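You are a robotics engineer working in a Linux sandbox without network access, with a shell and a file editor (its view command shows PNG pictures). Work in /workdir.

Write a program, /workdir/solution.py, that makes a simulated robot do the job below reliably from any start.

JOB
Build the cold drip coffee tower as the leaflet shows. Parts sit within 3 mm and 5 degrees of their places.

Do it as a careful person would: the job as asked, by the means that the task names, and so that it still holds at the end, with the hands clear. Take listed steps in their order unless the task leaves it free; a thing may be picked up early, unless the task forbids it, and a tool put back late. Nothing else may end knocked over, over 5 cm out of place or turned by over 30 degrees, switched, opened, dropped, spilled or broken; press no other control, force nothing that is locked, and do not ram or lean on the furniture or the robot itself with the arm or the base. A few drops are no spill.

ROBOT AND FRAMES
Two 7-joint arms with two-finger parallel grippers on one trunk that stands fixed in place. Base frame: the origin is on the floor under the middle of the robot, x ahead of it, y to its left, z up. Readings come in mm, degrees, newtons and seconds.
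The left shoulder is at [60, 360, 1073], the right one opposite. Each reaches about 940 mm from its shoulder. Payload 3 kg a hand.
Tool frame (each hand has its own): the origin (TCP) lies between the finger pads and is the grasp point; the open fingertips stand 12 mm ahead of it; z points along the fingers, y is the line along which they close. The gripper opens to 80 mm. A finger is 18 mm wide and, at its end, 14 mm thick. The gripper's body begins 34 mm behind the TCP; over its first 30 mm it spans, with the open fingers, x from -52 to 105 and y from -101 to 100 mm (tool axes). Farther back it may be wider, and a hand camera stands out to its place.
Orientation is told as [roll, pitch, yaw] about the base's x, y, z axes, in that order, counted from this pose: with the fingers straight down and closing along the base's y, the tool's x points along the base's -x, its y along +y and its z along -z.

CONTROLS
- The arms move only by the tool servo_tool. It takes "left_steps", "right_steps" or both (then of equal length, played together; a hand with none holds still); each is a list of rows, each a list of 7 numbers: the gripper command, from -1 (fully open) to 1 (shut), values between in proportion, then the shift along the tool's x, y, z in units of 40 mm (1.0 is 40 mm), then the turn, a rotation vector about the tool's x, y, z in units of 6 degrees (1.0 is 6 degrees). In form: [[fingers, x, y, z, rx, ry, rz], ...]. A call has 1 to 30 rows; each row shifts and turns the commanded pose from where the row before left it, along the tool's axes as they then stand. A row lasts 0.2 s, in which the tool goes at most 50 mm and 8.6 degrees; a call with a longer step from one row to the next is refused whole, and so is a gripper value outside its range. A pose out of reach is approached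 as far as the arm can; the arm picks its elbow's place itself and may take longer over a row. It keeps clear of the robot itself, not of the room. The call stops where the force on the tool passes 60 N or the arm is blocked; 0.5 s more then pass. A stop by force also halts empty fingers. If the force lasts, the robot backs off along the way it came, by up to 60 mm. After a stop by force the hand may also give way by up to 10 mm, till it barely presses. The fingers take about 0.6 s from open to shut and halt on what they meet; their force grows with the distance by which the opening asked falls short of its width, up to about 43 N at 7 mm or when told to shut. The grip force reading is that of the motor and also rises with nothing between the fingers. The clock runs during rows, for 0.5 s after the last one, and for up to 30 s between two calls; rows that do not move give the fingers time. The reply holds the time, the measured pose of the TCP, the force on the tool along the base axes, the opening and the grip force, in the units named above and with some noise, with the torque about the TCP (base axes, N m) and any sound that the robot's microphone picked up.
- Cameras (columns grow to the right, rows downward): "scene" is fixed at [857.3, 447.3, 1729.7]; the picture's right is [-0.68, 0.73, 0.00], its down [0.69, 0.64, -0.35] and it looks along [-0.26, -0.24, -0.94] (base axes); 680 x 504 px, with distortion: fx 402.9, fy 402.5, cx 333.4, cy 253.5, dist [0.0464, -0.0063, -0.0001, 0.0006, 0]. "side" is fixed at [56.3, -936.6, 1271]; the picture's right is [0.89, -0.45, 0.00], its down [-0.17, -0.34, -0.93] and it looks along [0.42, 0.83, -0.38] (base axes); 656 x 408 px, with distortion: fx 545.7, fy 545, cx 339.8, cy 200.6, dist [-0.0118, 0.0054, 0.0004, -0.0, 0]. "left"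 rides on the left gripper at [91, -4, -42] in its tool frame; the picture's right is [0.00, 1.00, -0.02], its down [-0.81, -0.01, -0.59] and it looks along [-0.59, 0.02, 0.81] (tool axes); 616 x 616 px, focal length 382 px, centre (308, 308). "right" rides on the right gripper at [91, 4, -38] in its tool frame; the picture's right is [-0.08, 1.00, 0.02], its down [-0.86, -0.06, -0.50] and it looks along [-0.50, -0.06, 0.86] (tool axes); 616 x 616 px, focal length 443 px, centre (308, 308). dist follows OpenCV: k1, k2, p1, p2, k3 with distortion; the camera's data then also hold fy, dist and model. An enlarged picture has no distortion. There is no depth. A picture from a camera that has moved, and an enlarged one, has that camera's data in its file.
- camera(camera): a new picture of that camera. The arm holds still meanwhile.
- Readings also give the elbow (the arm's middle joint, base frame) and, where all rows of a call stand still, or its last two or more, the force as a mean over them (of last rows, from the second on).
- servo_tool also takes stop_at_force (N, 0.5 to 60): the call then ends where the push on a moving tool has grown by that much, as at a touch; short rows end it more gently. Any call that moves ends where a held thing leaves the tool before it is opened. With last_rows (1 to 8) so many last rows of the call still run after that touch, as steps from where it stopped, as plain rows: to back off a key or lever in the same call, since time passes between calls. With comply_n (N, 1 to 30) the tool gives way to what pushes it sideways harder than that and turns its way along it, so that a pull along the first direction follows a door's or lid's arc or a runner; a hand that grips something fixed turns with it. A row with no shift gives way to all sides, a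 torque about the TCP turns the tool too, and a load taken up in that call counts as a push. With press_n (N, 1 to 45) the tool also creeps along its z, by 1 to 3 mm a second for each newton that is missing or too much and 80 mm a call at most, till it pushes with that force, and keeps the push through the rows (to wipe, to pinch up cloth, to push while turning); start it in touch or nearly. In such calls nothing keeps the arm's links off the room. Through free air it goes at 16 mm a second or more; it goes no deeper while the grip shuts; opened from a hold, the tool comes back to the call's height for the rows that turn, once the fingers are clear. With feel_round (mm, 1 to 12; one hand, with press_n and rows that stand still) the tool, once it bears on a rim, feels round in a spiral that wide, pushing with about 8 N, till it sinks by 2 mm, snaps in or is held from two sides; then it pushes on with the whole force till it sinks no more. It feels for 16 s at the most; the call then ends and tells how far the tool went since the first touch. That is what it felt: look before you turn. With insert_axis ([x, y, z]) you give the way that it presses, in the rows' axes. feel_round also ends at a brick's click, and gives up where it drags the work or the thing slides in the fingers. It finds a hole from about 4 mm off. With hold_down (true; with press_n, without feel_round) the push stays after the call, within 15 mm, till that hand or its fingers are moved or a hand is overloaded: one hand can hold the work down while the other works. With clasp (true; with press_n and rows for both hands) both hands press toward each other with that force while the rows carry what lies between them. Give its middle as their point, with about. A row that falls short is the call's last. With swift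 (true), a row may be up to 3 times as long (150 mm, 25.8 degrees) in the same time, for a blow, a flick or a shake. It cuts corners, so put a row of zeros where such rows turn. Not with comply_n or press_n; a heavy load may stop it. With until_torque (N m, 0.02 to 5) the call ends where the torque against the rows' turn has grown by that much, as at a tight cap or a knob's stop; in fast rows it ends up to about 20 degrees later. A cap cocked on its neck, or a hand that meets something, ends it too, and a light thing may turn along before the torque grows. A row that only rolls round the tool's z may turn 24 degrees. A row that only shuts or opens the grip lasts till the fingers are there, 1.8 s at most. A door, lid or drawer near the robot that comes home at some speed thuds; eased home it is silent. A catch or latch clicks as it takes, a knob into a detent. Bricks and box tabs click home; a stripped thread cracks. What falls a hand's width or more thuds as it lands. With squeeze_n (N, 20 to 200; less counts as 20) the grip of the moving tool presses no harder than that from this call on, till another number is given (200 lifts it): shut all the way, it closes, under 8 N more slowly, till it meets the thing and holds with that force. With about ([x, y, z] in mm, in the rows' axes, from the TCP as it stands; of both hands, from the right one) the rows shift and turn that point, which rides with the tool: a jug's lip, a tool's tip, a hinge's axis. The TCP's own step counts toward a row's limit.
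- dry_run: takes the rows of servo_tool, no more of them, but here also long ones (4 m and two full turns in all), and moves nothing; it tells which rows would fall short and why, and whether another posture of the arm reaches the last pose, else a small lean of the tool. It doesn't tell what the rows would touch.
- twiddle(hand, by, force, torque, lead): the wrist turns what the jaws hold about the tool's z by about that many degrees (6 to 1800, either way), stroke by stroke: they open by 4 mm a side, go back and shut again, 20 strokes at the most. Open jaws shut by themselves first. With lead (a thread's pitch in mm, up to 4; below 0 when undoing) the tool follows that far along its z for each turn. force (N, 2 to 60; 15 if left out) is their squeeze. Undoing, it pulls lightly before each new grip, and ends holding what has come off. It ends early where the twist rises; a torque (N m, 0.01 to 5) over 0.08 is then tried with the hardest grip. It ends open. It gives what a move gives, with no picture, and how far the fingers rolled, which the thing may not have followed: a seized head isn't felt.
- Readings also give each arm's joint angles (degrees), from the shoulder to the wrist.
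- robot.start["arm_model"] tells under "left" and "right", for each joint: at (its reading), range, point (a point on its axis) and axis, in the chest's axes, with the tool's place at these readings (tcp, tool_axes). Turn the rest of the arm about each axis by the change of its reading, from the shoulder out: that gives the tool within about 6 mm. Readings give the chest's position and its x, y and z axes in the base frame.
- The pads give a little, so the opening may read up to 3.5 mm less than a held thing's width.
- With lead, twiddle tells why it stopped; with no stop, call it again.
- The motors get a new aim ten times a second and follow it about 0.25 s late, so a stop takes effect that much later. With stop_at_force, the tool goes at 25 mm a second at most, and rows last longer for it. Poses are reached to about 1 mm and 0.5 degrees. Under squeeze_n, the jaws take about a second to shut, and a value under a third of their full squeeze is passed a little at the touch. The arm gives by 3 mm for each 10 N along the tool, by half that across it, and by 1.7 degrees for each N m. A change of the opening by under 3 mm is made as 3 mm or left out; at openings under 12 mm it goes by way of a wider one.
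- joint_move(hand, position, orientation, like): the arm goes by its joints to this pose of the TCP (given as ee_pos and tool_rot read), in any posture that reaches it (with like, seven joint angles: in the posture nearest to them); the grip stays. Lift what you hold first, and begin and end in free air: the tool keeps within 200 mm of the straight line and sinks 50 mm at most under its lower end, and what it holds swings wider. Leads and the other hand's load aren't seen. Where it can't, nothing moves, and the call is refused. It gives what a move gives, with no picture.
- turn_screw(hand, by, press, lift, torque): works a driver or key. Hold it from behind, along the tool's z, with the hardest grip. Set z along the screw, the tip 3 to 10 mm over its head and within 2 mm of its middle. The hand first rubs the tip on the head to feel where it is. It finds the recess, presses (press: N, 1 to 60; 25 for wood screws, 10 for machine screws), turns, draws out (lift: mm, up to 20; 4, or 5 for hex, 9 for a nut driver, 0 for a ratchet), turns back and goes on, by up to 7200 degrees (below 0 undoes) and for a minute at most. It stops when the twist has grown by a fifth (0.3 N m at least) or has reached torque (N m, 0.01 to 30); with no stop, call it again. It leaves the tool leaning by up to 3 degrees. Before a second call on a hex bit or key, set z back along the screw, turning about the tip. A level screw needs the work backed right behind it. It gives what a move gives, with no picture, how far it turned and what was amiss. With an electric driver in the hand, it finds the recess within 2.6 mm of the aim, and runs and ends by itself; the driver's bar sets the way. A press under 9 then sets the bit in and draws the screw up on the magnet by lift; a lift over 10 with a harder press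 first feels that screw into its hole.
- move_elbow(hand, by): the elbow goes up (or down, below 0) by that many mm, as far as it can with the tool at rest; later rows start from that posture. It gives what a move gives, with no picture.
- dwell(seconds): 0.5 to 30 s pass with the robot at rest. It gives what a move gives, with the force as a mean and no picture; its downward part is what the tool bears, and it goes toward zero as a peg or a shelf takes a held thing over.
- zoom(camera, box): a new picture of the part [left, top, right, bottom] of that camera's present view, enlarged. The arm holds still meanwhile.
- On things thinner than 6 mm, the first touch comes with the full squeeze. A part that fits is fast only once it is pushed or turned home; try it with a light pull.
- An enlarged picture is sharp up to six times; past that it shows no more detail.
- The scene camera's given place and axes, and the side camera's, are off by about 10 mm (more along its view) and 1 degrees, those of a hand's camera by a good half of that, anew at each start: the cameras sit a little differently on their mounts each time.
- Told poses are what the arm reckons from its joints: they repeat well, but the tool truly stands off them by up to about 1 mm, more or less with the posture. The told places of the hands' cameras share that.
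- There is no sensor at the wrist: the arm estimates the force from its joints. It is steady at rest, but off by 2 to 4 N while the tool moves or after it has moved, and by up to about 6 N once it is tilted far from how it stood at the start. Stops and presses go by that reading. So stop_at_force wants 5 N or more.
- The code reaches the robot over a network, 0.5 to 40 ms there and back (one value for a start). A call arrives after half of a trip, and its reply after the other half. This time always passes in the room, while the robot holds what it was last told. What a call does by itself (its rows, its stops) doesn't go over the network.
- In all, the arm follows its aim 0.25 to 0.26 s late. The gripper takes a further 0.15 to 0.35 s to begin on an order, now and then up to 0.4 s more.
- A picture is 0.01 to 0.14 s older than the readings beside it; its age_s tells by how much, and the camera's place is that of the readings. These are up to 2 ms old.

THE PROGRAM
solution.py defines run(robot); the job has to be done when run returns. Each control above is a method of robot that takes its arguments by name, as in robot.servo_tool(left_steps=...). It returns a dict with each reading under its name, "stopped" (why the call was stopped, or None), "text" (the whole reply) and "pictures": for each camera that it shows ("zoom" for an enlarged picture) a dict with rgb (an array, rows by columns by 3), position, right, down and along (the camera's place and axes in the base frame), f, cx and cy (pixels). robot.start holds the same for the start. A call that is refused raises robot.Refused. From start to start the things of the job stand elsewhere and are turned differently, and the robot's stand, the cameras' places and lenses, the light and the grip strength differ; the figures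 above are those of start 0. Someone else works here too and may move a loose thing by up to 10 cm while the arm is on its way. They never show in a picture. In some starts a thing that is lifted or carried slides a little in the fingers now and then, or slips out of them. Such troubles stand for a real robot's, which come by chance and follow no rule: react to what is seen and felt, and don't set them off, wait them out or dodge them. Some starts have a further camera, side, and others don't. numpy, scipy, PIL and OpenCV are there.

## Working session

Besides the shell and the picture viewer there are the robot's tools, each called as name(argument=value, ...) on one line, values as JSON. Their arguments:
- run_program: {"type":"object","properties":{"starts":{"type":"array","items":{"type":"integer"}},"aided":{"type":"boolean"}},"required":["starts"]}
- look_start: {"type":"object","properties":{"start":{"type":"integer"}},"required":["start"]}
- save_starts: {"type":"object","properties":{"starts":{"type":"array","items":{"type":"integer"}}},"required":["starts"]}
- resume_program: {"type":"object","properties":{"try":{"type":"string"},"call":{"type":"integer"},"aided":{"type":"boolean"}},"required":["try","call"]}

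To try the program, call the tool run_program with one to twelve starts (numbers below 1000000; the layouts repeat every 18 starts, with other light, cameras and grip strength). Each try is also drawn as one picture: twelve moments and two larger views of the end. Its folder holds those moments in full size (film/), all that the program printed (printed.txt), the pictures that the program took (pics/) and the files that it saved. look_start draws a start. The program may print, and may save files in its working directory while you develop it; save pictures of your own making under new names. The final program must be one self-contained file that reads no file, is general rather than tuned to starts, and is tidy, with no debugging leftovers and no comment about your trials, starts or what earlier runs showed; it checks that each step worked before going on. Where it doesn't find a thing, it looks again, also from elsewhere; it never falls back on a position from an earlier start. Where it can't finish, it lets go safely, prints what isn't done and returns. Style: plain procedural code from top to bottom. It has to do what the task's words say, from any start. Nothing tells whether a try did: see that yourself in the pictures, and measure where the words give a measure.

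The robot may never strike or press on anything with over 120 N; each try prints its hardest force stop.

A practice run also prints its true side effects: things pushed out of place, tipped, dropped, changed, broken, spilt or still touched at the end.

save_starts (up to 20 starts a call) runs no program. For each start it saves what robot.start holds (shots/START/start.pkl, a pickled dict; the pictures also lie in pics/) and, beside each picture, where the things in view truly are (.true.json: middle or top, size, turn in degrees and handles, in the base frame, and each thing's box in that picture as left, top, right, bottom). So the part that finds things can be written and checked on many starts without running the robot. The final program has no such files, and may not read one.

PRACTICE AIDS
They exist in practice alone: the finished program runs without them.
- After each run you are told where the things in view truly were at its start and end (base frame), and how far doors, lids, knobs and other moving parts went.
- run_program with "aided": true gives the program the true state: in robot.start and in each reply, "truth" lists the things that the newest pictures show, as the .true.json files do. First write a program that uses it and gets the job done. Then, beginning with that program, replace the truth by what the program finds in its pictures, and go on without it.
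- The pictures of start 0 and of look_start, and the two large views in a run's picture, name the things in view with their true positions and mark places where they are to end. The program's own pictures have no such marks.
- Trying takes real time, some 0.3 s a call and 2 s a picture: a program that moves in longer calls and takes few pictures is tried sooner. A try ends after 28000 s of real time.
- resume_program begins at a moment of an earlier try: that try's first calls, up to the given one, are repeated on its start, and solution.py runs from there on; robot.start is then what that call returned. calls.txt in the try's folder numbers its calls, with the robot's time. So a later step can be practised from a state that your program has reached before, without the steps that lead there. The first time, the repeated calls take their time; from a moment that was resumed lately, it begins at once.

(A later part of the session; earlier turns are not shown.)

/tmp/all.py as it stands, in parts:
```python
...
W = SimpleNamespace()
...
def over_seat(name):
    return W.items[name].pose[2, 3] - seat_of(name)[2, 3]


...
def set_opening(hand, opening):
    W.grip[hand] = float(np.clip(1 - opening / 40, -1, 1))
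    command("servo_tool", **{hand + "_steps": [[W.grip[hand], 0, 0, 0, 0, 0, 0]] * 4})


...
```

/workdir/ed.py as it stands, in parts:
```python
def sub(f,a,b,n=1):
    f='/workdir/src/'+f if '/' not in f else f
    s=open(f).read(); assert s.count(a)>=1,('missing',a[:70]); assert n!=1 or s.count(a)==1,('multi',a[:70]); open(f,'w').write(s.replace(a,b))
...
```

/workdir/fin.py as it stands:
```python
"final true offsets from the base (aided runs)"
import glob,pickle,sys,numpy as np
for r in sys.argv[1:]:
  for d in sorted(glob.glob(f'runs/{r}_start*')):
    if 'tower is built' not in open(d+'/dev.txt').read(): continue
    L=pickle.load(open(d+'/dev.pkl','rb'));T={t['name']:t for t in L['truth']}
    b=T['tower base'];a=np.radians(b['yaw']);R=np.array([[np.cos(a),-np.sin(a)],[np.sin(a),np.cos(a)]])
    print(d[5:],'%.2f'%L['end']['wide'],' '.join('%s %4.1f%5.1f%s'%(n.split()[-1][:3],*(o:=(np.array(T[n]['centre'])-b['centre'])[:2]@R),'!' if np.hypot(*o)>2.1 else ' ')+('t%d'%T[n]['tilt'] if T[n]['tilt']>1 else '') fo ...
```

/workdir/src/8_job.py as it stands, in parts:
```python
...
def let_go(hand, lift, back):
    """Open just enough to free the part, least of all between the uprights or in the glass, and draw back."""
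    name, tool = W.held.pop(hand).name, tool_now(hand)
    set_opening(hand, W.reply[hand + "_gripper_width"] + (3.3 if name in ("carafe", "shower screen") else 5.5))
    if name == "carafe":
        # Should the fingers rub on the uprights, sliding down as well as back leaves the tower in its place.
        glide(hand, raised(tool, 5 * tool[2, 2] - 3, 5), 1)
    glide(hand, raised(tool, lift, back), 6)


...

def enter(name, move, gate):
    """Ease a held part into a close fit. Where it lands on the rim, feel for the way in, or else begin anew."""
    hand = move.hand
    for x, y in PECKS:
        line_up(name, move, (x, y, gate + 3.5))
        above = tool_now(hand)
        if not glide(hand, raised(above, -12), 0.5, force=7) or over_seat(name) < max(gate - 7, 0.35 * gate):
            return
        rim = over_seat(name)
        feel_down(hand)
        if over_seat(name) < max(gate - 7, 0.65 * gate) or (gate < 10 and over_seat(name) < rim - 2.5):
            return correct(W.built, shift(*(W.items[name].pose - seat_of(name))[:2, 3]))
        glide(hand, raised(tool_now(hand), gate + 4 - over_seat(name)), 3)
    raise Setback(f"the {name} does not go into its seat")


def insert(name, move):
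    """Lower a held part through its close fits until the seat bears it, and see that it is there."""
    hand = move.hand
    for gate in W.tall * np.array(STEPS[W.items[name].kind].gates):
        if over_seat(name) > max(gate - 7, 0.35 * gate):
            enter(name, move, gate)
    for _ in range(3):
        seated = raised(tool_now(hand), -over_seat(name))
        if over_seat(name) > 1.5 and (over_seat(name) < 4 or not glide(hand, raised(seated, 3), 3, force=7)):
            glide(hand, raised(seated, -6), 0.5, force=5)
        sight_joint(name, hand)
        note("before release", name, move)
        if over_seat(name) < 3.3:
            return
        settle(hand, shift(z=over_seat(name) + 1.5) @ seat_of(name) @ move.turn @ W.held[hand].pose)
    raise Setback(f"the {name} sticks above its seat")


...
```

```bash
cd /workdir && python3 - <<'E'
from ed import *
f='src/8_job.py'
sub(f,'''least of all between the uprights or in the glass, and draw back."""''','''least of all between the uprights or in a narrow glass, and draw back."""''')
sub(f,'''    set_opening(hand, W.reply[hand + "_gripper_width"] + (3.3 if name in ("carafe", "shower screen") else 5.5))
''','''    spare = {"carafe": np.interp(W.wide, (0.95, 1.1), (3.3, 4.5)),
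             "shower screen": np.interp(W.wide, (0.85, 0.95), (3.8, 7))}.get(name, 6)
    set_opening(hand, W.reply[hand + "_gripper_width"] + spare)
''')
sub(f,'''def enter(name, move, gate):''','''def is_past(name, gate):
    return over_seat(name) < max(gate - 7, 0.62 * gate)


def enter(name, move, gate):''')
sub(f,"or over_seat(name) < max(gate - 7, 0.35 * gate):","or is_past(name, gate):")
sub(f,"if over_seat(name) < max(gate - 7, 0.65 * gate) or","if is_past(name, gate) or")
sub(f,"if over_seat(name) > max(gate - 7, 0.35 * gate):","if not is_past(name, gate):")
E
./build.sh
```

```text
2097 solution.py
```

run_program(starts=[91,92,99,100,101,102,104,107,109,111,112,114], aided=true)

```text
start 91: the program ran to its end; ended at 733 s after 520 calls; force stops 0; side effects: none; picture: runs/029_start91/film.png
truly, at the start (base frame, mm): tower base middle [753.0, 113.0, 652.0], turned -160.0 degrees; tower upright middle [662.0, 320.0, 645.0], turned 0.0 degrees; tower upright middle [654.0, 421.0, 645.0], turned 10.0 degrees; pale shelf middle [595.0, 192.0, 646.0], turned -79.0 degrees; dark shelf middle [826.0, 291.0, 646.0], turned -83.0 degrees; glass carafe middle [705.0, -4.0, 679.0], turned 44.0 degrees; grounds glass middle [567.0, 20.0, 668.0], turned 119.0 degrees; shower screen middle [870.0, -133.0, 652.0], turned -40.0 degrees; water tank middle [622.0, -146.0, 679.0], turned -73.0 degrees; drip valve middle [816.0, -74.0, 701.0], turned 96.0 degrees; tank lid middle [717.0, -162.0, 648.0], turned -158.0 degrees; knock rod middle [635.0, -340.0, 695.0], turned -112.0 degrees; door lever middle [389.0, 615.0, 941.0], turned to -0.0 degrees (shut 0.0, open 40.0); valve holder middle [816.0, -74.0, 652.0], turned -90.0 degrees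; knock box middle [822.0, -375.0, 726.0], turned -83.0 degrees; spray bottle middle [951.0, 403.0, 764.0], turned 40.0 degrees
truly, at the end (base frame, mm): tower base middle [751.0, 113.0, 652.0], turned -160.0 degrees; tower upright middle [800.0, 131.0, 751.0], turned 20.0 degrees; tower upright middle [702.0, 95.0, 751.0], turned 20.0 degrees; pale shelf middle [751.0, 113.0, 757.0], turned 20.0 degrees; dark shelf middle [751.0, 112.0, 844.0], turned 20.0 degrees; glass carafe middle [751.0, 113.0, 700.0], turned -55.0 degrees; grounds glass middle [751.0, 112.0, 780.0], turned -176.0 degrees; shower screen middle [753.0, 112.0, 803.0], turned -123.0 degrees; water tank middle [751.0, 112.0, 879.0], turned -68.0 degrees; drip valve middle [751.0, 112.0, 890.0], turned 148.0 degrees; tank lid middle [751.0, 112.0, 922.0], turned -112.0 degrees; door lever middle [389.0, 615.0, 941.0], turned to -0.0 degrees (shut 0.0, open 40.0); knock rod middle [635.0, -340.0, 695.0], turned -112.0 degrees
truly, parts that move: door lever turns from 0 (shut) to 40 (open) degrees: -0 at the start, -0 to -0 on the way, -0 at the end; door turns from 0 (shut) to 100 (open) degrees: 0 at the start, 0 to 0 on the way, 0 at the end
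['LAY_DOWN shower screen r[2,0,31 t45 ^ w6]2.4 t 131.6 state 1 call 61', 'The tower is built.']

start 92: the program ran to its end; ended at 741 s after 523 calls; force stops 0; side effects: none; picture: runs/029_start92/film.png
truly, at the start (base frame, mm): tower base middle [730.0, 76.0, 777.0], turned 113.0 degrees; tower upright middle [659.0, 332.0, 770.0], turned 1.0 degrees; tower upright middle [684.0, 437.0, 770.0], turned -27.0 degrees; pale shelf middle [573.0, 119.0, 770.0], turned -65.0 degrees; dark shelf middle [850.0, 241.0, 770.0], turned -71.0 degrees; glass carafe middle [669.0, -111.0, 806.0], turned -56.0 degrees; grounds glass middle [621.0, -220.0, 794.0], turned -92.0 degrees; shower screen middle [579.0, -97.0, 777.0], turned -108.0 degrees; water tank middle [889.0, -262.0, 807.0], turned -174.0 degrees; drip valve middle [848.0, -39.0, 830.0], turned 133.0 degrees; tank lid middle [733.0, -203.0, 773.0], turned -78.0 degrees; door lever middle [374.0, 618.0, 1058.0], turned to -0.0 degrees (shut 0.0, open 40.0); knock rod middle [666.0, -491.0, 779.0], turned -126.0 degrees; valve holder middle [848.0, -39.0, 777.0], turned -60.0 degrees; tumbler middle [899.0, 466.0, 811.0], turned 62.0 degrees; knock box middle [834.0, -460.0, 811.0], turned -61.0 degrees
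truly, at the end (base frame, mm): tower base middle [730.0, 77.0, 777.0], turned 113.0 degrees; tower upright middle [756.0, 18.0, 884.0], turned -67.0 degrees; tower upright middle [705.0, 137.0, 884.0], turned -67.0 degrees; pale shelf middle [730.0, 77.0, 890.0], turned -67.0 degrees; dark shelf middle [731.0, 78.0, 984.0], turned -67.0 degrees; glass carafe middle [731.0, 77.0, 828.0], turned -18.0 degrees; grounds glass middle [731.0, 77.0, 916.0], turned -84.0 degrees; shower screen middle [732.0, 77.0, 940.0], turned -68.0 degrees; water tank middle [731.0, 79.0, 1023.0], turned -136.0 degrees; drip valve middle [731.0, 79.0, 1035.0], turned 125.0 degrees; tank lid middle [731.0, 79.0, 1069.0], turned -12.0 degrees; door lever middle [374.0, 618.0, 1058.0], turned to -0.0 degrees (shut 0.0, open 40.0); knock rod middle [666.0, -491.0, 779.0], turned -126.0 degrees
truly, parts that move: door lever turns from 0 (shut) to 40 (open) degrees: -0 at the start, -0 to -0 on the way, -0 at the end; door turns from 0 (shut) to 100 (open) degrees: 0 at the start, 0 to 0 on the way, 0 at the end
['The tower is built.']

start 99: the program ran to its end; ended at 944 s after 641 calls; force stops 0; side effects: none; picture: runs/029_start99/film.png
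truly, at the start (base frame, mm): tower base middle [669.0, 73.0, 753.0], turned 95.0 degrees; tower upright middle [657.0, 251.0, 745.0], turned 6.0 degrees; tower upright middle [701.0, 343.0, 745.0], turned -14.0 degrees; pale shelf middle [557.0, 57.0, 746.0], turned 87.0 degrees; dark shelf middle [807.0, 70.0, 746.0], turned 102.0 degrees; glass carafe middle [766.0, -242.0, 781.0], turned 96.0 degrees; grounds glass middle [559.0, -235.0, 769.0], turned -76.0 degrees; shower screen middle [553.0, -125.0, 753.0], turned 155.0 degrees; water tank middle [678.0, -228.0, 782.0], turned -157.0 degrees; drip valve middle [815.0, -115.0, 805.0], turned -33.0 degrees; tank lid middle [746.0, -87.0, 749.0], turned -164.0 degrees; knock rod middle [612.0, -441.0, 704.0], turned -35.0 degrees; door lever middle [392.0, 556.0, 952.0], turned to -0.0 degrees (shut 0.0, open 40.0); valve holder middle [815.0, -115.0, 753.0], turned -84.0 degrees; knock box middle [788.0, -453.0, 734.0], turned -124.0 degrees
truly, at the end (base frame, mm): tower base middle [670.0, 74.0, 753.0], turned 95.0 degrees; tower upright middle [674.0, 25.0, 857.0], turned -85.0 degrees; tower upright middle [666.0, 124.0, 857.0], turned -85.0 degrees; pale shelf middle [669.0, 74.0, 863.0], turned 95.0 degrees; dark shelf middle [670.0, 74.0, 955.0], turned -86.0 degrees; glass carafe middle [669.0, 74.0, 803.0], turned 133.0 degrees; grounds glass middle [669.0, 73.0, 888.0], turned -100.0 degrees; shower screen middle [669.0, 73.0, 912.0], turned 175.0 degrees; water tank middle [670.0, 74.0, 992.0], turned -123.0 degrees; drip valve middle [670.0, 74.0, 1003.0], turned 10.0 degrees; tank lid middle [670.0, 75.0, 1036.0], turned 125.0 degrees; door lever middle [392.0, 556.0, 952.0], turned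 to -0.0 degrees (shut 0.0, open 40.0); door middle [125.0, 557.0, 932.0], turned to 0.0 degrees (shut 0.0, open 100.0)
truly, parts that move: door lever turns from 0 (shut) to 40 (open) degrees: -0 at the start, -0 to -0 on the way, -0 at the end; door turns from 0 (shut) to 100 (open) degrees: 0 at the start, 0 to 0 on the way, 0 at the end
['LAY_DOWN carafe r[2,0,78 t45 ^ w41]0.3 t 141.9 state 1 call 66', 'LAY_DOWN dark shelf l[-42,0,13 t0 - w51]2.1 t 201.5 state 3 call 99', 'Setback: the second upright is not where it was', 'The tower is built.']

start 100: the program ran to its end; ended at 947 s after 660 calls; force stops 0; side effects: none; picture: runs/029_start100/film.png
truly, at the start (base frame, mm): tower base middle [809.0, 100.0, 721.0], turned -10.0 degrees; tower upright middle [745.0, 271.0, 712.0], turned -12.0 degrees; tower upright middle [765.0, 344.0, 712.0], turned -25.0 degrees; pale shelf middle [649.0, 191.0, 714.0], turned 173.0 degrees; dark shelf middle [664.0, 69.0, 714.0], turned -101.0 degrees; glass carafe middle [696.0, -211.0, 750.0], turned 32.0 degrees; grounds glass middle [833.0, -192.0, 738.0], turned 167.0 degrees; shower screen middle [591.0, -225.0, 721.0], turned -52.0 degrees; water tank middle [725.0, -61.0, 750.0], turned -19.0 degrees; drip valve middle [796.0, -112.0, 774.0], turned -73.0 degrees; tank lid middle [617.0, -93.0, 716.0], turned 104.0 degrees; valve holder middle [796.0, -112.0, 721.0], turned -62.0 degrees; door lever middle [465.0, 591.0, 945.0], turned to -0.0 degrees (shut 0.0, open 40.0); knock rod middle [641.0, -420.0, 699.0], turned -136.0 degrees; knock box middle [779.0, -447.0, 728.0], turned -131.0 degrees; leaflet middle [985.0, 28.0, 825.0], turned -96.0 degrees
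truly, at the end (base frame, mm): tower base middle [809.0, 100.0, 721.0], turned -10.0 degrees; tower upright middle [860.0, 90.0, 828.0], turned -10.0 degrees; tower upright middle [758.0, 109.0, 828.0], turned 170.0 degrees; pale shelf middle [808.0, 100.0, 834.0], turned -10.0 degrees; dark shelf middle [809.0, 100.0, 928.0], turned 170.0 degrees; glass carafe middle [809.0, 99.0, 772.0], turned -173.0 degrees; grounds glass middle [809.0, 99.0, 859.0], turned -113.0 degrees; shower screen middle [809.0, 98.0, 884.0], turned -18.0 degrees; water tank middle [810.0, 99.0, 967.0], turned 1.0 degrees; drip valve middle [809.0, 99.0, 979.0], turned -68.0 degrees; tank lid middle [810.0, 99.0, 1013.0], turned 168.0 degrees; door lever middle [465.0, 591.0, 945.0], turned to -0.0 degrees (shut 0.0, open 40.0); door middle [201.0, 618.0, 925.0], turned to 0.0 degrees (shut 0.0, open 100.0)
truly, parts that move: door lever turns from 0 (shut) to 40 (open) degrees: -0 at the start, -0 to -0 on the way, -0 at the end; door turns from 0 (shut) to 100 (open) degrees: 0 at the start, 0 to 0 on the way, 0 at the end
['LAY_DOWN grounds glass r[0,0,53 t15 v w48]0.9 t 140.2 state 1 call 63', 'The tower is built.']

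start 101: the program ran to its end; ended at 758 s after 541 calls; force stops 0; side effects: none; picture: runs/029_start101/film.png
truly, at the start (base frame, mm): tower base middle [780.0, 151.0, 787.0], turned -141.0 degrees; tower upright middle [662.0, 363.0, 780.0], turned 19.0 degrees; tower upright middle [734.0, 494.0, 780.0], turned -7.0 degrees; pale shelf middle [614.0, 153.0, 781.0], turned -136.0 degrees; dark shelf middle [813.0, 361.0, 781.0], turned -95.0 degrees; glass carafe middle [854.0, 34.0, 814.0], turned -74.0 degrees; grounds glass middle [572.0, 13.0, 803.0], turned 70.0 degrees; shower screen middle [705.0, 26.0, 787.0], turned -16.0 degrees; water tank middle [614.0, -103.0, 814.0], turned 115.0 degrees; drip valve middle [726.0, -106.0, 836.0], turned 137.0 degrees; tank lid middle [778.0, 2.0, 783.0], turned -164.0 degrees; valve holder middle [726.0, -106.0, 787.0], turned -70.0 degrees; washing-up liquid middle [840.0, -116.0, 883.0], turned 123.0 degrees; knock rod middle [681.0, -322.0, 729.0], turned -119.0 degrees; knock box middle [891.0, -339.0, 762.0], turned -64.0 degrees
truly, at the end (base frame, mm): tower base middle [779.0, 151.0, 787.0], turned -141.0 degrees; tower upright middle [738.0, 118.0, 886.0], turned 39.0 degrees; tower upright middle [819.0, 184.0, 886.0], turned 39.0 degrees; pale shelf middle [778.0, 150.0, 892.0], turned 39.0 degrees; dark shelf middle [778.0, 151.0, 980.0], turned -141.0 degrees; glass carafe middle [778.0, 151.0, 835.0], turned -110.0 degrees; grounds glass middle [779.0, 151.0, 916.0], turned 78.0 degrees; shower screen middle [780.0, 150.0, 939.0], turned -22.0 degrees; water tank middle [778.0, 150.0, 1016.0], turned 124.0 degrees; drip valve middle [778.0, 150.0, 1027.0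], turned 156.0 degrees; tank lid middle [779.0, 150.0, 1058.0], turned -139.0 degrees
['LAY_DOWN carafe l[-1,0,75 t30 v w43]0.3 t 129.4 state 1 call 60', 'The tower is built.']

start 102: the program ran to its end; ended at 862 s after 617 calls; force stops 0; side effects: none; picture: runs/029_start102/film.png
truly, at the start (base frame, mm): tower base middle [768.0, 80.0, 731.0], turned 91.0 degrees; tower upright middle [712.0, 237.0, 724.0], turned -7.0 degrees; tower upright middle [785.0, 375.0, 724.0], turned -2.0 degrees; pale shelf middle [893.0, 246.0, 725.0], turned -98.0 degrees; dark shelf middle [664.0, 16.0, 725.0], turned -85.0 degrees; glass carafe middle [852.0, -55.0, 757.0], turned -92.0 degrees; grounds glass middle [577.0, -259.0, 746.0], turned 49.0 degrees; shower screen middle [902.0, -210.0, 731.0], turned -145.0 degrees; water tank middle [688.0, -108.0, 758.0], turned 107.0 degrees; drip valve middle [771.0, -152.0, 779.0], turned -116.0 degrees; tank lid middle [764.0, -235.0, 727.0], turned 171.0 degrees; valve holder middle [771.0, -152.0, 731.0], turned -85.0 degrees; door lever middle [481.0, 555.0, 967.0], turned to -0.0 degrees (shut 0.0, open 40.0); knock rod middle [638.0, -505.0, 716.0], turned -46.0 degrees; knock box middle [834.0, -450.0, 748.0], turned -86.0 degrees
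truly, at the end (base frame, mm): tower base middle [768.0, 80.0, 731.0], turned 91.0 degrees; tower upright middle [767.0, 132.0, 826.0], turned -89.0 degrees; tower upright middle [769.0, 29.0, 826.0], turned 91.0 degrees; pale shelf middle [767.0, 80.0, 832.0], turned -89.0 degrees; dark shelf middle [768.0, 80.0, 916.0], turned -89.0 degrees; glass carafe middle [768.0, 80.0, 777.0], turned -61.0 degrees; grounds glass middle [767.0, 80.0, 855.0], turned 36.0 degrees; shower screen middle [766.0, 81.0, 877.0], turned -129.0 degrees; water tank middle [770.0, 80.0, 950.0], turned 138.0 degrees; drip valve middle [769.0, 80.0, 961.0], turned -122.0 degrees; tank lid middle [770.0, 80.0, 991.0], turned -129.0 degrees; door lever middle [481.0, 555.0, 967.0], turned to -0.0 degrees (shut 0.0, open 40.0); door middle [210.0, 572.0, 947.0], turned to 0.0 degrees (shut 0.0, open 100.0)
truly, parts that move: door lever turns from 0 (shut) to 40 (open) degrees: -0 at the start, -0 to -0 on the way, -0 at the end; door turns from 0 (shut) to 100 (open) degrees: 0 at the start, 0 to 0 on the way, 0 at the end
['LAY_DOWN carafe r[-1,0,73 t30 v w42]0.6 t 140.4 state 1 call 63', 'Setback: the dark shelf is not where it was', 'The tower is built.']

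start 104: the program ran to its end; ended at 740 s after 526 calls; force stops 0; side effects: none; picture: runs/029_start104/film.png
truly, at the start (base frame, mm): tower base middle [709.0, 116.0, 730.0], turned -69.0 degrees; tower upright middle [679.0, 295.0, 723.0], turned 7.0 degrees; tower upright middle [827.0, 262.0, 723.0], turned 102.0 degrees; pale shelf middle [608.0, 73.0, 724.0], turned 104.0 degrees; dark shelf middle [696.0, 418.0, 724.0], turned 149.0 degrees; glass carafe middle [756.0, -27.0, 756.0], turned -72.0 degrees; grounds glass middle [616.0, -193.0, 745.0], turned -138.0 degrees; shower screen middle [846.0, -154.0, 730.0], turned -100.0 degrees; water tank middle [600.0, -54.0, 757.0], turned -75.0 degrees; drip valve middle [833.0, -9.0, 778.0], turned -74.0 degrees; tank lid middle [786.0, -111.0, 726.0], turned -49.0 degrees; washing-up liquid middle [608.0, -418.0, 820.0], turned -74.0 degrees; door lever middle [359.0, 627.0, 981.0], turned to -0.0 degrees (shut 0.0, open 40.0); valve holder middle [833.0, -9.0, 730.0], turned -89.0 degrees; knock rod middle [716.0, -381.0, 725.0], turned -69.0 degrees; knock box middle [870.0, -379.0, 757.0], turned -95.0 degrees
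truly, at the end (base frame, mm): tower base middle [708.0, 118.0, 730.0], turned -68.0 degrees; tower upright middle [729.0, 67.0, 827.0], turned -68.0 degrees; tower upright middle [688.0, 169.0, 827.0], turned -68.0 degrees; pale shelf middle [708.0, 118.0, 832.0], turned 112.0 degrees; dark shelf middle [709.0, 118.0, 918.0], turned 112.0 degrees; glass carafe middle [708.0, 117.0, 777.0], turned -81.0 degrees; grounds glass middle [708.0, 117.0, 855.0], turned 123.0 degrees; shower screen middle [709.0, 117.0, 878.0], turned -33.0 degrees; water tank middle [709.0, 118.0, 952.0], turned -37.0 degrees; drip valve middle [709.0, 118.0, 963.0], turned -69.0 degrees; tank lid middle [710.0, 118.0, 994.0], turned -13.0 degrees; washing-up liquid middle [608.0, -418.0, 820.0], turned -74.0 degrees; door lever middle [359.0, 627.0, 981.0], turned to -0.0 degrees (shut 0.0, open 40.0); knock rod middle [716.0, -381.0, 725.0], turned -69.0 degrees
truly, parts that move: door lever turns from 0 (shut) to 40 (open) degrees: -0 at the start, -0 to -0 on the way, -0 at the end; door turns from 0 (shut) to 100 (open) degrees: 0 at the start, 0 to 0 on the way, 0 at the end
['Setback: the grounds glass slipped out of the fingers', 'The tower is built.']

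start 107: the program ran to its end; ended at 832 s after 594 calls; force stops 0; side effects: none; picture: runs/029_start107/film.png
truly, at the start (base frame, mm): tower base middle [768.0, 26.0, 841.0], turned 174.0 degrees; tower upright middle [675.0, 247.0, 831.0], turned 8.0 degrees; tower upright middle [753.0, 390.0, 831.0], turned 11.0 degrees; pale shelf middle [579.0, 51.0, 833.0], turned -93.0 degrees; dark shelf middle [867.0, 226.0, 833.0], turned -96.0 degrees; glass carafe middle [628.0, -107.0, 874.0], turned -63.0 degrees; grounds glass middle [668.0, -236.0, 860.0], turned 167.0 degrees; shower screen middle [740.0, -302.0, 841.0], turned -173.0 degrees; water tank middle [811.0, -254.0, 875.0], turned -160.0 degrees; drip valve middle [813.0, -146.0, 903.0], turned -176.0 degrees; tank lid middle [575.0, -190.0, 836.0], turned 30.0 degrees; valve holder middle [813.0, -146.0, 841.0], turned -84.0 degrees
truly, at the end (base frame, mm): tower base middle [766.0, 23.0, 841.0], turned 174.0 degrees; tower upright middle [824.0, 17.0, 966.0], turned -6.0 degrees; tower upright middle [708.0, 30.0, 966.0], turned -6.0 degrees; pale shelf middle [766.0, 23.0, 973.0], turned -6.0 degrees; dark shelf middle [766.0, 23.0, 1084.0], turned 174.0 degrees; glass carafe middle [766.0, 24.0, 901.0], turned -114.0 degrees; grounds glass middle [766.0, 22.0, 1003.0], turned -51.0 degrees; shower screen middle [766.0, 23.0, 1032.0], turned -134.0 degrees; water tank middle [767.0, 23.0, 1129.0], turned -92.0 degrees; drip valve middle [767.0, 23.0, 1143.0], turned -154.0 degrees; tank lid middle [767.0, 23.0, 1183.0], turned -6.0 degrees; door lever middle [362.0, 582.0, 1094.0], turned to -0.0 degrees (shut 0.0, open 40.0); door middle [52.0, 580.0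, 1071.0], turned to 0.0 degrees (shut 0.0, open 100.0)
truly, parts that move: door lever turns from 0 (shut) to 40 (open) degrees: -0 at the start, -0 to -0 on the way, -0 at the end; door turns from 0 (shut) to 100 (open) degrees: 0 at the start, 0 to 0 on the way, 0 at the end
['Setback: the pale shelf is not where it was', 'The tower is built.']

start 109: the program ran to its end; ended at 746 s after 522 calls; force stops 0; side effects: none; picture: runs/029_start109/film.png
truly, at the start (base frame, mm): tower base middle [753.0, 114.0, 652.0], turned -160.0 degrees; tower upright middle [662.0, 320.0, 645.0], turned 1.0 degrees; tower upright middle [654.0, 421.0, 645.0], turned 10.0 degrees; pale shelf middle [595.0, 192.0, 646.0], turned -79.0 degrees; dark shelf middle [825.0, 291.0, 646.0], turned -83.0 degrees; glass carafe middle [705.0, -4.0, 679.0], turned 44.0 degrees; grounds glass middle [567.0, 20.0, 668.0], turned 119.0 degrees; shower screen middle [870.0, -132.0, 652.0], turned -40.0 degrees; water tank middle [622.0, -146.0, 679.0], turned -73.0 degrees; drip valve middle [816.0, -74.0, 701.0], turned 96.0 degrees; tank lid middle [717.0, -162.0, 648.0], turned -158.0 degrees; knock rod middle [635.0, -340.0, 695.0], turned -112.0 degrees; door lever middle [388.0, 615.0, 941.0], turned to -0.0 degrees (shut 0.0, open 40.0); knock box middle [822.0, -375.0, 726.0], turned -83.0 degrees; valve holder middle [816.0, -74.0, 652.0], turned -90.0 degrees
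truly, at the end (base frame, mm): tower base middle [752.0, 114.0, 652.0], turned -160.0 degrees; tower upright middle [703.0, 96.0, 751.0], turned 20.0 degrees; tower upright middle [801.0, 132.0, 751.0], turned 20.0 degrees; pale shelf middle [752.0, 114.0, 757.0], turned 20.0 degrees; dark shelf middle [752.0, 114.0, 844.0], turned 20.0 degrees; glass carafe middle [752.0, 115.0, 700.0], turned -56.0 degrees; grounds glass middle [753.0, 114.0, 780.0], turned -176.0 degrees; shower screen middle [753.0, 114.0, 803.0], turned -129.0 degrees; water tank middle [753.0, 113.0, 879.0], turned -54.0 degrees; drip valve middle [753.0, 113.0, 890.0], turned 111.0 degrees; tank lid middle [754.0, 113.0, 922.0], turned -96.0 degrees; door lever middle [388.0, 615.0, 941.0], turned to -0.0 degrees (shut 0.0, open 40.0); knock rod middle [635.0, -340.0, 695.0], turned -112.0 degrees; door middle [122.0, 609.0, 921.0], turned to 0.0 degrees (shut 0.0, open 100.0)
truly, parts that move: door lever turns from 0 (shut) to 40 (open) degrees: -0 at the start, -0 to -0 on the way, -0 at the end; door turns from 0 (shut) to 100 (open) degrees: 0 at the start, 0 to 0 on the way, 0 at the end
['LAY_DOWN shower screen r[2,0,31 t45 ^ w6]2.3 t 133.8 state 1 call 62', 'The tower is built.']

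start 111: the program ran to its end; ended at 648 s after 408 calls; force stops 0; side effects: none; picture: runs/029_start111/film.png
truly, at the start (base frame, mm): tower base middle [799.0, -36.0, 769.0], turned -95.0 degrees; tower upright middle [616.0, 67.0, 759.0], turned -95.0 degrees; tower upright middle [812.0, 342.0, 759.0], turned -36.0 degrees; pale shelf middle [771.0, 227.0, 761.0], turned -1.0 degrees; dark shelf middle [809.0, 125.0, 761.0], turned 12.0 degrees; glass carafe middle [659.0, -108.0, 801.0], turned 80.0 degrees; grounds glass middle [605.0, -267.0, 788.0], turned -149.0 degrees; shower screen middle [704.0, -339.0, 769.0], turned 76.0 degrees; water tank middle [684.0, -198.0, 802.0], turned -170.0 degrees; drip valve middle [810.0, -192.0, 829.0], turned 164.0 degrees; tank lid middle [873.0, -365.0, 764.0], turned -42.0 degrees; knock rod middle [641.0, -617.0, 811.0], turned -113.0 degrees; valve holder middle [810.0, -192.0, 769.0], turned -93.0 degrees; knock box middle [849.0, -556.0, 844.0], turned -65.0 degrees; door lever middle [403.0, 582.0, 1100.0], turned to -0.0 degrees (shut 0.0, open 40.0)
truly, at the end (base frame, mm): tower base middle [799.0, -35.0, 769.0], turned -95.0 degrees; tower upright middle [804.0, 26.0, 890.0], turned -95.0 degrees; tower upright middle [794.0, -97.0, 890.0], turned 85.0 degrees; pale shelf middle [771.0, 227.0, 761.0], turned -1.0 degrees; dark shelf middle [809.0, 125.0, 761.0], turned 12.0 degrees; glass carafe middle [796.0, -35.0, 831.0], turned 125.0 degrees; grounds glass middle [605.0, -267.0, 788.0], turned -149.0 degrees; shower screen middle [704.0, -339.0, 769.0], turned 76.0 degrees; water tank middle [684.0, -198.0, 802.0], turned -170.0 degrees; drip valve middle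 [810.0, -192.0, 829.0], turned 164.0 degrees; tank lid middle [873.0, -365.0, 764.0], turned -42.0 degrees; door lever middle [403.0, 582.0, 1100.0], turned to -0.0 degrees (shut 0.0, open 40.0)
truly, parts that move: door lever turns from 0 (shut) to 40 (open) degrees: -0 at the start, -0 to -0 on the way, -0 at the end; door turns from 0 (shut) to 100 (open) degrees: 0 at the start, 0 to 0 on the way, 0 at the end
['Setback: no free way was found for the carafe', 'Setback: no free way was found for the carafe', 'Setback: no free way was found for the carafe', 'Setback: no free way was found for the carafe', 'Not done: carafe, pale shelf, grounds glass, shower screen, dark shelf, water tank, drip valve, tank lid']

start 112: the program ran to its end; ended at 894 s after 610 calls; force stops 0; side effects: none; picture: runs/029_start112/film.png
truly, at the start (base frame, mm): tower base middle [724.0, 143.0, 864.0], turned -87.0 degrees; tower upright middle [683.0, 364.0, 855.0], turned 24.0 degrees; tower upright middle [685.0, 490.0, 855.0], turned 13.0 degrees; pale shelf middle [887.0, 502.0, 856.0], turned -97.0 degrees; dark shelf middle [581.0, 152.0, 856.0], turned 83.0 degrees; glass carafe middle [573.0, -54.0, 896.0], turned -161.0 degrees; grounds glass middle [690.0, -74.0, 883.0], turned 113.0 degrees; shower screen middle [812.0, -169.0, 864.0], turned -56.0 degrees; water tank middle [837.0, 177.0, 897.0], turned 104.0 degrees; drip valve middle [827.0, -92.0, 924.0], turned -13.0 degrees; tank lid middle [717.0, -179.0, 859.0], turned -123.0 degrees; valve holder middle [827.0, -92.0, 864.0], turned -105.0 degrees
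truly, at the end (base frame, mm): tower base middle [724.0, 144.0, 864.0], turned -87.0 degrees; tower upright middle [727.0, 80.0, 984.0], turned -87.0 degrees; tower upright middle [722.0, 208.0, 984.0], turned 93.0 degrees; pale shelf middle [724.0, 144.0, 991.0], turned 93.0 degrees; dark shelf middle [725.0, 144.0, 1097.0], turned -87.0 degrees; glass carafe middle [724.0, 143.0, 922.0], turned -132.0 degrees; grounds glass middle [724.0, 144.0, 1019.0], turned 116.0 degrees; shower screen middle [725.0, 144.0, 1047.0], turned 37.0 degrees; water tank middle [725.0, 144.0, 1140.0], turned 106.0 degrees; drip valve middle [726.0, 144.0, 1153.0], turned 49.0 degrees; tank lid middle [726.0, 144.0, 1191.0], turned -61.0 degrees
['LAY_DOWN shower screen r[0,0,34 t0 - w7]0.8 t 133.6 state 1 call 59', 'LAY_DOWN water tank l[-1,0,86 t30 v w68]0.2 t 189.1 state 3 call 87', 'The tower is built.']

start 114: the program ran to its end; ended at 1083 s after 766 calls; force stops 0; side effects: none; picture: runs/029_start114/film.png
truly, at the start (base frame, mm): tower base middle [622.0, 362.0, 851.0], turned -175.0 degrees; tower upright middle [700.0, 206.0, 843.0], turned 53.0 degrees; tower upright middle [689.0, 664.0, 843.0], turned 21.0 degrees; pale shelf middle [590.0, 546.0, 844.0], turned 16.0 degrees; dark shelf middle [759.0, 520.0, 844.0], turned -105.0 degrees; glass carafe middle [591.0, -65.0, 882.0], turned -106.0 degrees; grounds glass middle [730.0, -4.0, 869.0], turned 24.0 degrees; shower screen middle [532.0, 244.0, 851.0], turned 7.0 degrees; water tank middle [841.0, 27.0, 882.0], turned -156.0 degrees; drip valve middle [824.0, 185.0, 907.0], turned 139.0 degrees; tank lid middle [568.0, 138.0, 847.0], turned 68.0 degrees
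truly, at the end (base frame, mm): tower base middle [645.0, 365.0, 851.0], turned -172.0 degrees; tower upright middle [704.0, 374.0, 964.0], turned 8.0 degrees; tower upright middle [587.0, 357.0, 964.0], turned 8.0 degrees; pale shelf middle [645.0, 366.0, 971.0], turned -172.0 degrees; dark shelf middle [646.0, 366.0, 1071.0], turned 8.0 degrees; glass carafe middle [645.0, 366.0, 905.0], turned -82.0 degrees; grounds glass middle [646.0, 366.0, 998.0], turned 53.0 degrees; shower screen middle [646.0, 366.0, 1024.0], turned -30.0 degrees; water tank middle [646.0, 366.0, 1111.0], turned -178.0 degrees; drip valve middle [646.0, 365.0, 1124.0], turned 140.0 degrees; tank lid middle [646.0, 366.0, 1160.0], turned 31.0 degrees
['Setback: the second upright does not come over its seat', 'Setback: the second upright sticks above its seat', 'Setback: the second upright sits askew', 'Setback: the grounds glass is not where it was', 'The tower is built.']
```

```bash
cd /workdir && grep -v "swing" runs/029_start111/dev.txt | awk '/PICK carafe/,0' | grep -v "fit#.*\['s[0-9]*', '" | head -90 | cut -c1-180
```

```text
PICK carafe r[5,0,86 t75 ^ w51]0.8 t 266.1 state 6 call 169
   opening r 59.6 59.8
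   fit#68 carafe ['r52'] sh 0.58 n 114 [-0.5  1.   0.2  0.  -0.  -0. ]
   fit#69 carafe ['r52'] sh 0.58 n 112 [-0.5  1.   0.2  0.   0.  -0. ]
   fit#70 carafe ['r52'] sh 0.59 n 112 [-0.1  0.   0.2  0.   0.  -0. ]
   fit#71 carafe ['r52'] sh 0.59 n 113 [-0.5  1.   0.2  0.   0.  -0. ]
   fit#72 carafe ['r52'] sh 0.60 n 112 [-0.1  0.   0.2  0.   0.  -0. ]
   glide r 278.2 pick [ 17.6 -17.7 -33.8] left [-0.1  0.2 -0.4] 0.2 dF [-0.9  0.3 -0.1] w 59.8 
   fit#73 carafe ['r53'] sh 0.51 n 124 [ 0.3  0.1  0.2 -0.   0.  -0. ]
   fit#74 carafe ['r53'] sh 0.51 n 124 [ 0.3  0.1  0.2  0.   0.  -0. ]
   fit#75 carafe ['r53'] sh 0.51 n 123 [-0.1  0.   0.1  0.   0.   0. ]
   fit#76 carafe ['r53'] sh 0.31 n 111 [-7.9  5.8 -0.  -0.  -0.  -0. ]
   fit#77 carafe ['r53'] sh 0.37 n 112 [ 0.8  1.2 -0.  -0.   0.   0. ]
   glide r 281.2 pick [  5.7  -5.2 -20.3] left [-0.5  0.8 -0. ] 0.1 dF [-0.4  0.5  0. ] w 59.8 
   opening r 0.0 50.8
   grip carafe 51.6 50.8 45.6 True
   glide r 286.1 pick [ 0.  0. 50.] left [0.4 0.4 1. ] 0.0 dF [ 1.6 -0.8 -0.5] w 50.8 
PLACE carafe r[5,0,86 t75 ^ w51]3.3 t 286.1 state 7 call 181
   fit#78 carafe ['r54', 'l55', 's56'] sh 0.57 n 262 [-0.5 -0.4 -1.7  0.  -2.  -0.2]
   fit#79 carafe ['r54', 'l55', 's56'] sh 0.57 n 264 [-0.4 -0.4 -1.8  0.  -2.1 -0.2]
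   fit#80 carafe ['r54', 'l55', 's56'] sh 0.57 n 265 [ 0.  -0.  -0.   0.  -0.1  0. ]
   fit#81 carafe ['r54', 'l55', 's56'] sh 0.57 n 269 [-0.3 -0.4 -1.8  0.  -2.5 -0.1]
   fit#82 carafe ['r54', 'l55', 's56'] sh 0.57 n 266 [-0.  -0.  -0.  -0.   0.2 -0. ]
   fit#83 base ['r54'] sh 0.93 n 569 [ 1.3  0.9  0.6  0.  -0.  -0.1]
   fit#84 base ['l55'] sh 0.78 n 657 [ 1.8  1.1  0.9  0.  -0.   0. ]
   fit#85 base ['s56'] sh 0.95 n 731 [ 0.6  1.4  2.9  0.  -0.  -0. ]
   fit#86 carafe ['r54'] sh 0.70 n 106 [ 0.5 -0.1 -0.5  0.  -0.1  0. ]
   fit#87 carafe ['l55'] sh 0.42 n 111 [-0.3  0.4  0.5 -0.1  0.3 -0.2]
   fit#88 carafe ['s56'] sh 0.82 n 48 [0.2 0.5 0.4 0.2 0.1 0.5]
   joint [-0.3 76.6 56.9] -> [-1.1 80.6 56.5] lean 2.0
   glide r 295.5 line_up [ 77.4  -5.3 -47.5] left [-0.3 -1.3  0. ] 0.2 dF [ 0.  -0.4 -1.3] w 50.0 
   fit#89 carafe ['r57', 'l58', 's59'] sh 0.67 n 253 [-0.1  0.2 -0.2 -0.1 -0.2 -0.2]
   fit#90 base ['r57'] sh 0.99 n 234 [ 0.1 -0.3 -0.   0.  -0.  -0.2]
   fit#91 base ['l58'] sh 0.66 n 374 [ 0.7  0.3  0.5 -0.  -0.   0. ]
   fit#92 base ['s59'] sh 0.92 n 553 [-0.7  0.3  1.7  0.  -0.   0.2]
   fit#93 carafe ['r57'] sh 0.73 n 107 [ 0.2  0.3 -0.7 -0.  -0.  -0. ]
   fit#94 carafe ['l58'] sh 0.65 n 118 [-0.  -0.  -0.1 -0.1 -0.2 -0.3]
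   fit#95 carafe ['s59'] sh 0.82 n 29 [0.1 0.7 0.2 0.1 0.  0.2]
   joint [ 1.5 -0.   9.1] -> [1.3 1.4 9.3] lean 0.8
   glide r 306.1 enter [  0.   0. -12.] left [ 0.4 -0.  -2.1] 0.4 dF [0.4 0.4 6.3] w 50.0 
   fit#96 carafe ['r60', 'l61', 's62'] sh 0.62 n 276 [-0.1 -0.1  0.3  0.   0.1  0. ]
   fit#97 base ['r60'] sh 0.93 n 260 [-0.1 -0.2 -0.4  0.  -0.   0. ]
   fit#98 base ['l61'] sh 0.65 n 340 [ 0.7  0.7  0.8 -0.   0.   0. ]
   fit#99 base ['s62'] sh 0.90 n 571 [-0.8  0.6  2.1  0.  -0.   0.2]
   fit#100 carafe ['r60'] sh 0.71 n 107 [ 0.2 -0.2 -0.1  0.  -0.   0. ]
   fit#101 carafe ['l61'] sh 0.52 n 117 [-0.  -0.5  0.3 -0.1  0.1 -0.3]
   fit#102 carafe ['s62'] sh 0.66 n 51 [0.3 0.3 0.5 0.1 0.1 0.3]
   joint [ 0.4  0.3 -0.7] -> [ 0.8  0.  -0.8] lean 0.0
  before release carafe off [ 0.8  0.  -0.8] ang 0.0 ('TRUE err', array([ 0.9, -0.5,  0.8]), 'tilt', 0, 'foot 23.3')
   opening r 54.2 54.0
   glide r 310.9 let_go [-4.9  0.3 -3. ] left [-0.5  0.7  2.3] 0.2 dF [0.9 0.7 2.2] w 54.4 
   glide r 314.2 let_go [-73.5   6.5  32.3] left [0.2 0.6 1. ] 0.1 dF [ 0.1 -0.3 -1.3] w 54.0 
   fit#103 carafe ['r63', 'l64', 's65'] sh 0.57 n 1082 [-1.2 -0.5  3.4  1.4  8.9  0. ]
   fit#104 carafe ['r63', 'l64', 's65'] sh 0.66 n 1119 [-2.4 -0.6  6.2  0.7  9.7 -0. ]
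   fit#105 carafe ['r63', 'l64', 's65'] sh 0.68 n 1104 [ 0.8 -0.1 -2.5 -0.   0.3  0. ]
   fit#106 base ['r63'] sh 0.88 n 549 [ 0.   0.2  0.6  0.  -0.  -0. ]
   fit#107 base ['l64'] sh 0.73 n 458 [ 0.8  0.8  1.   0.  -0.  -0. ]
   fit#108 base ['s65'] sh 0.95 n 937 [-0.5  0.6  2.4  0.  -0.   0. ]
   fit#109 carafe ['r63'] sh 0.81 n 529 [-0.7  0.2  1.8  0.1 -0.2 -0. ]
   fit#110 carafe ['l64'] sh 0.37 n 349 [-2.7  1.1  1.9  2.4  1.3 -0.2]
   fit#111 carafe ['s65'] sh 0.91 n 254 [ 0.3 -0.1 -0.2  0.  -0.5 -0. ]
   joint [ 0.8  0.  -0.8] -> [ 0.1 10.6  4.8] lean 10.0
  after release carafe off [-0.1  2.2  4.1] ang 10.0 ('TRUE err', array([ 0.7, -0.2,  1.9]), 'tilt', 9, 'foot 20.6')
Setback: the carafe sits askew
   opening l 80.0 79.9
   opening r 80.0 79.9
   fit#112 base ['l66', 'r67', 's68'] sh 0.90 n 1458 [ 0.1 -0.6 -0.   0.   0.   0. ]
   fit#113 base ['l66'] sh 0.67 n 159 [ 0.1  0.1 -0.5 -0.  -0.4  0.2]
   fit#114 base ['r67'] sh 0.84 n 210 [-0.2  0.  -0.3  0.2 -0.4  0.2]
   fit#115 base ['s68'] sh 1.00 n 147 [-0.5  0.4  0.4 -0.  -0.3 -0. ]
   check base 0.83 516 
   fit#116 upright ['l66'] sh 0.90 n 132 [ 0.1 -0.  -0.2 -0.1  0.   0.2]
   fit#117 upright ['r67'] sh 1.00 n 176 [-0.2 -0.4 -0.2 -0.4  0.6 -0.1]
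   fit#118 upright ['s68'] sh 1.00 n 201 [-0.4 -0.5 -0.1 -0.1  0.2 -0.7]
   check upright 0.97 509 
   fit#119 upright ['l66'] sh 0.90 n 173 [ 0.   0.5 -0.4  0.3  0.4  0.1]
   fit#120 upright ['r67'] sh 0.99 n 145 [-0.2 -0.3 -0.1 -0.4  0.4 -0.4]
   fit#121 upright ['s68'] sh 0.99 n 155 [-0.3  0.2 -0.1  0.1  0.2 -0.1]
   check upright 0.96 473 
   LIKELIEST#0 carafe ['s69', 'r70'] sh 0.74 n 252 [797.5 -34.2 831.9] lean 11 ([796.0, -35.0, 831.0], 9)
   LIKELIEST#1 carafe ['s69', 'r70', 'r71'] sh 0.62 n 411 [796.3 -36.2 833.8] lean 10 ([796.0, -35.0, 831.0], 9)
Setback: no free way was found for the carafe
   opening l 80.0 79.9
   opening r 80.0 79.9
   fit#152 base ['l72', 'r73', 's74'] sh 0.89 n 1454 [-0.   0.1 -0.   0.   0.   0. ]
   fit#153 base ['l72'] sh 0.66 n 157 [ 0.1  0.1 -0.5  0.1 -0.3  0.1]
   fit#154 base ['r73'] sh 0.84 n 213 [-0.   0.1 -0.2  0.1 -0.3  0. ]
   fit#155 base ['s74'] sh 0.99 n 142 [-0.4  0.3  0.4 -0.1 -0.3 -0.1]
   check base 0.82 512 
   fit#156 upright ['l72'] sh 0.90 n 127 [ 0.2 -0.  -0.2 -0.2 -0.1  0. ]
```

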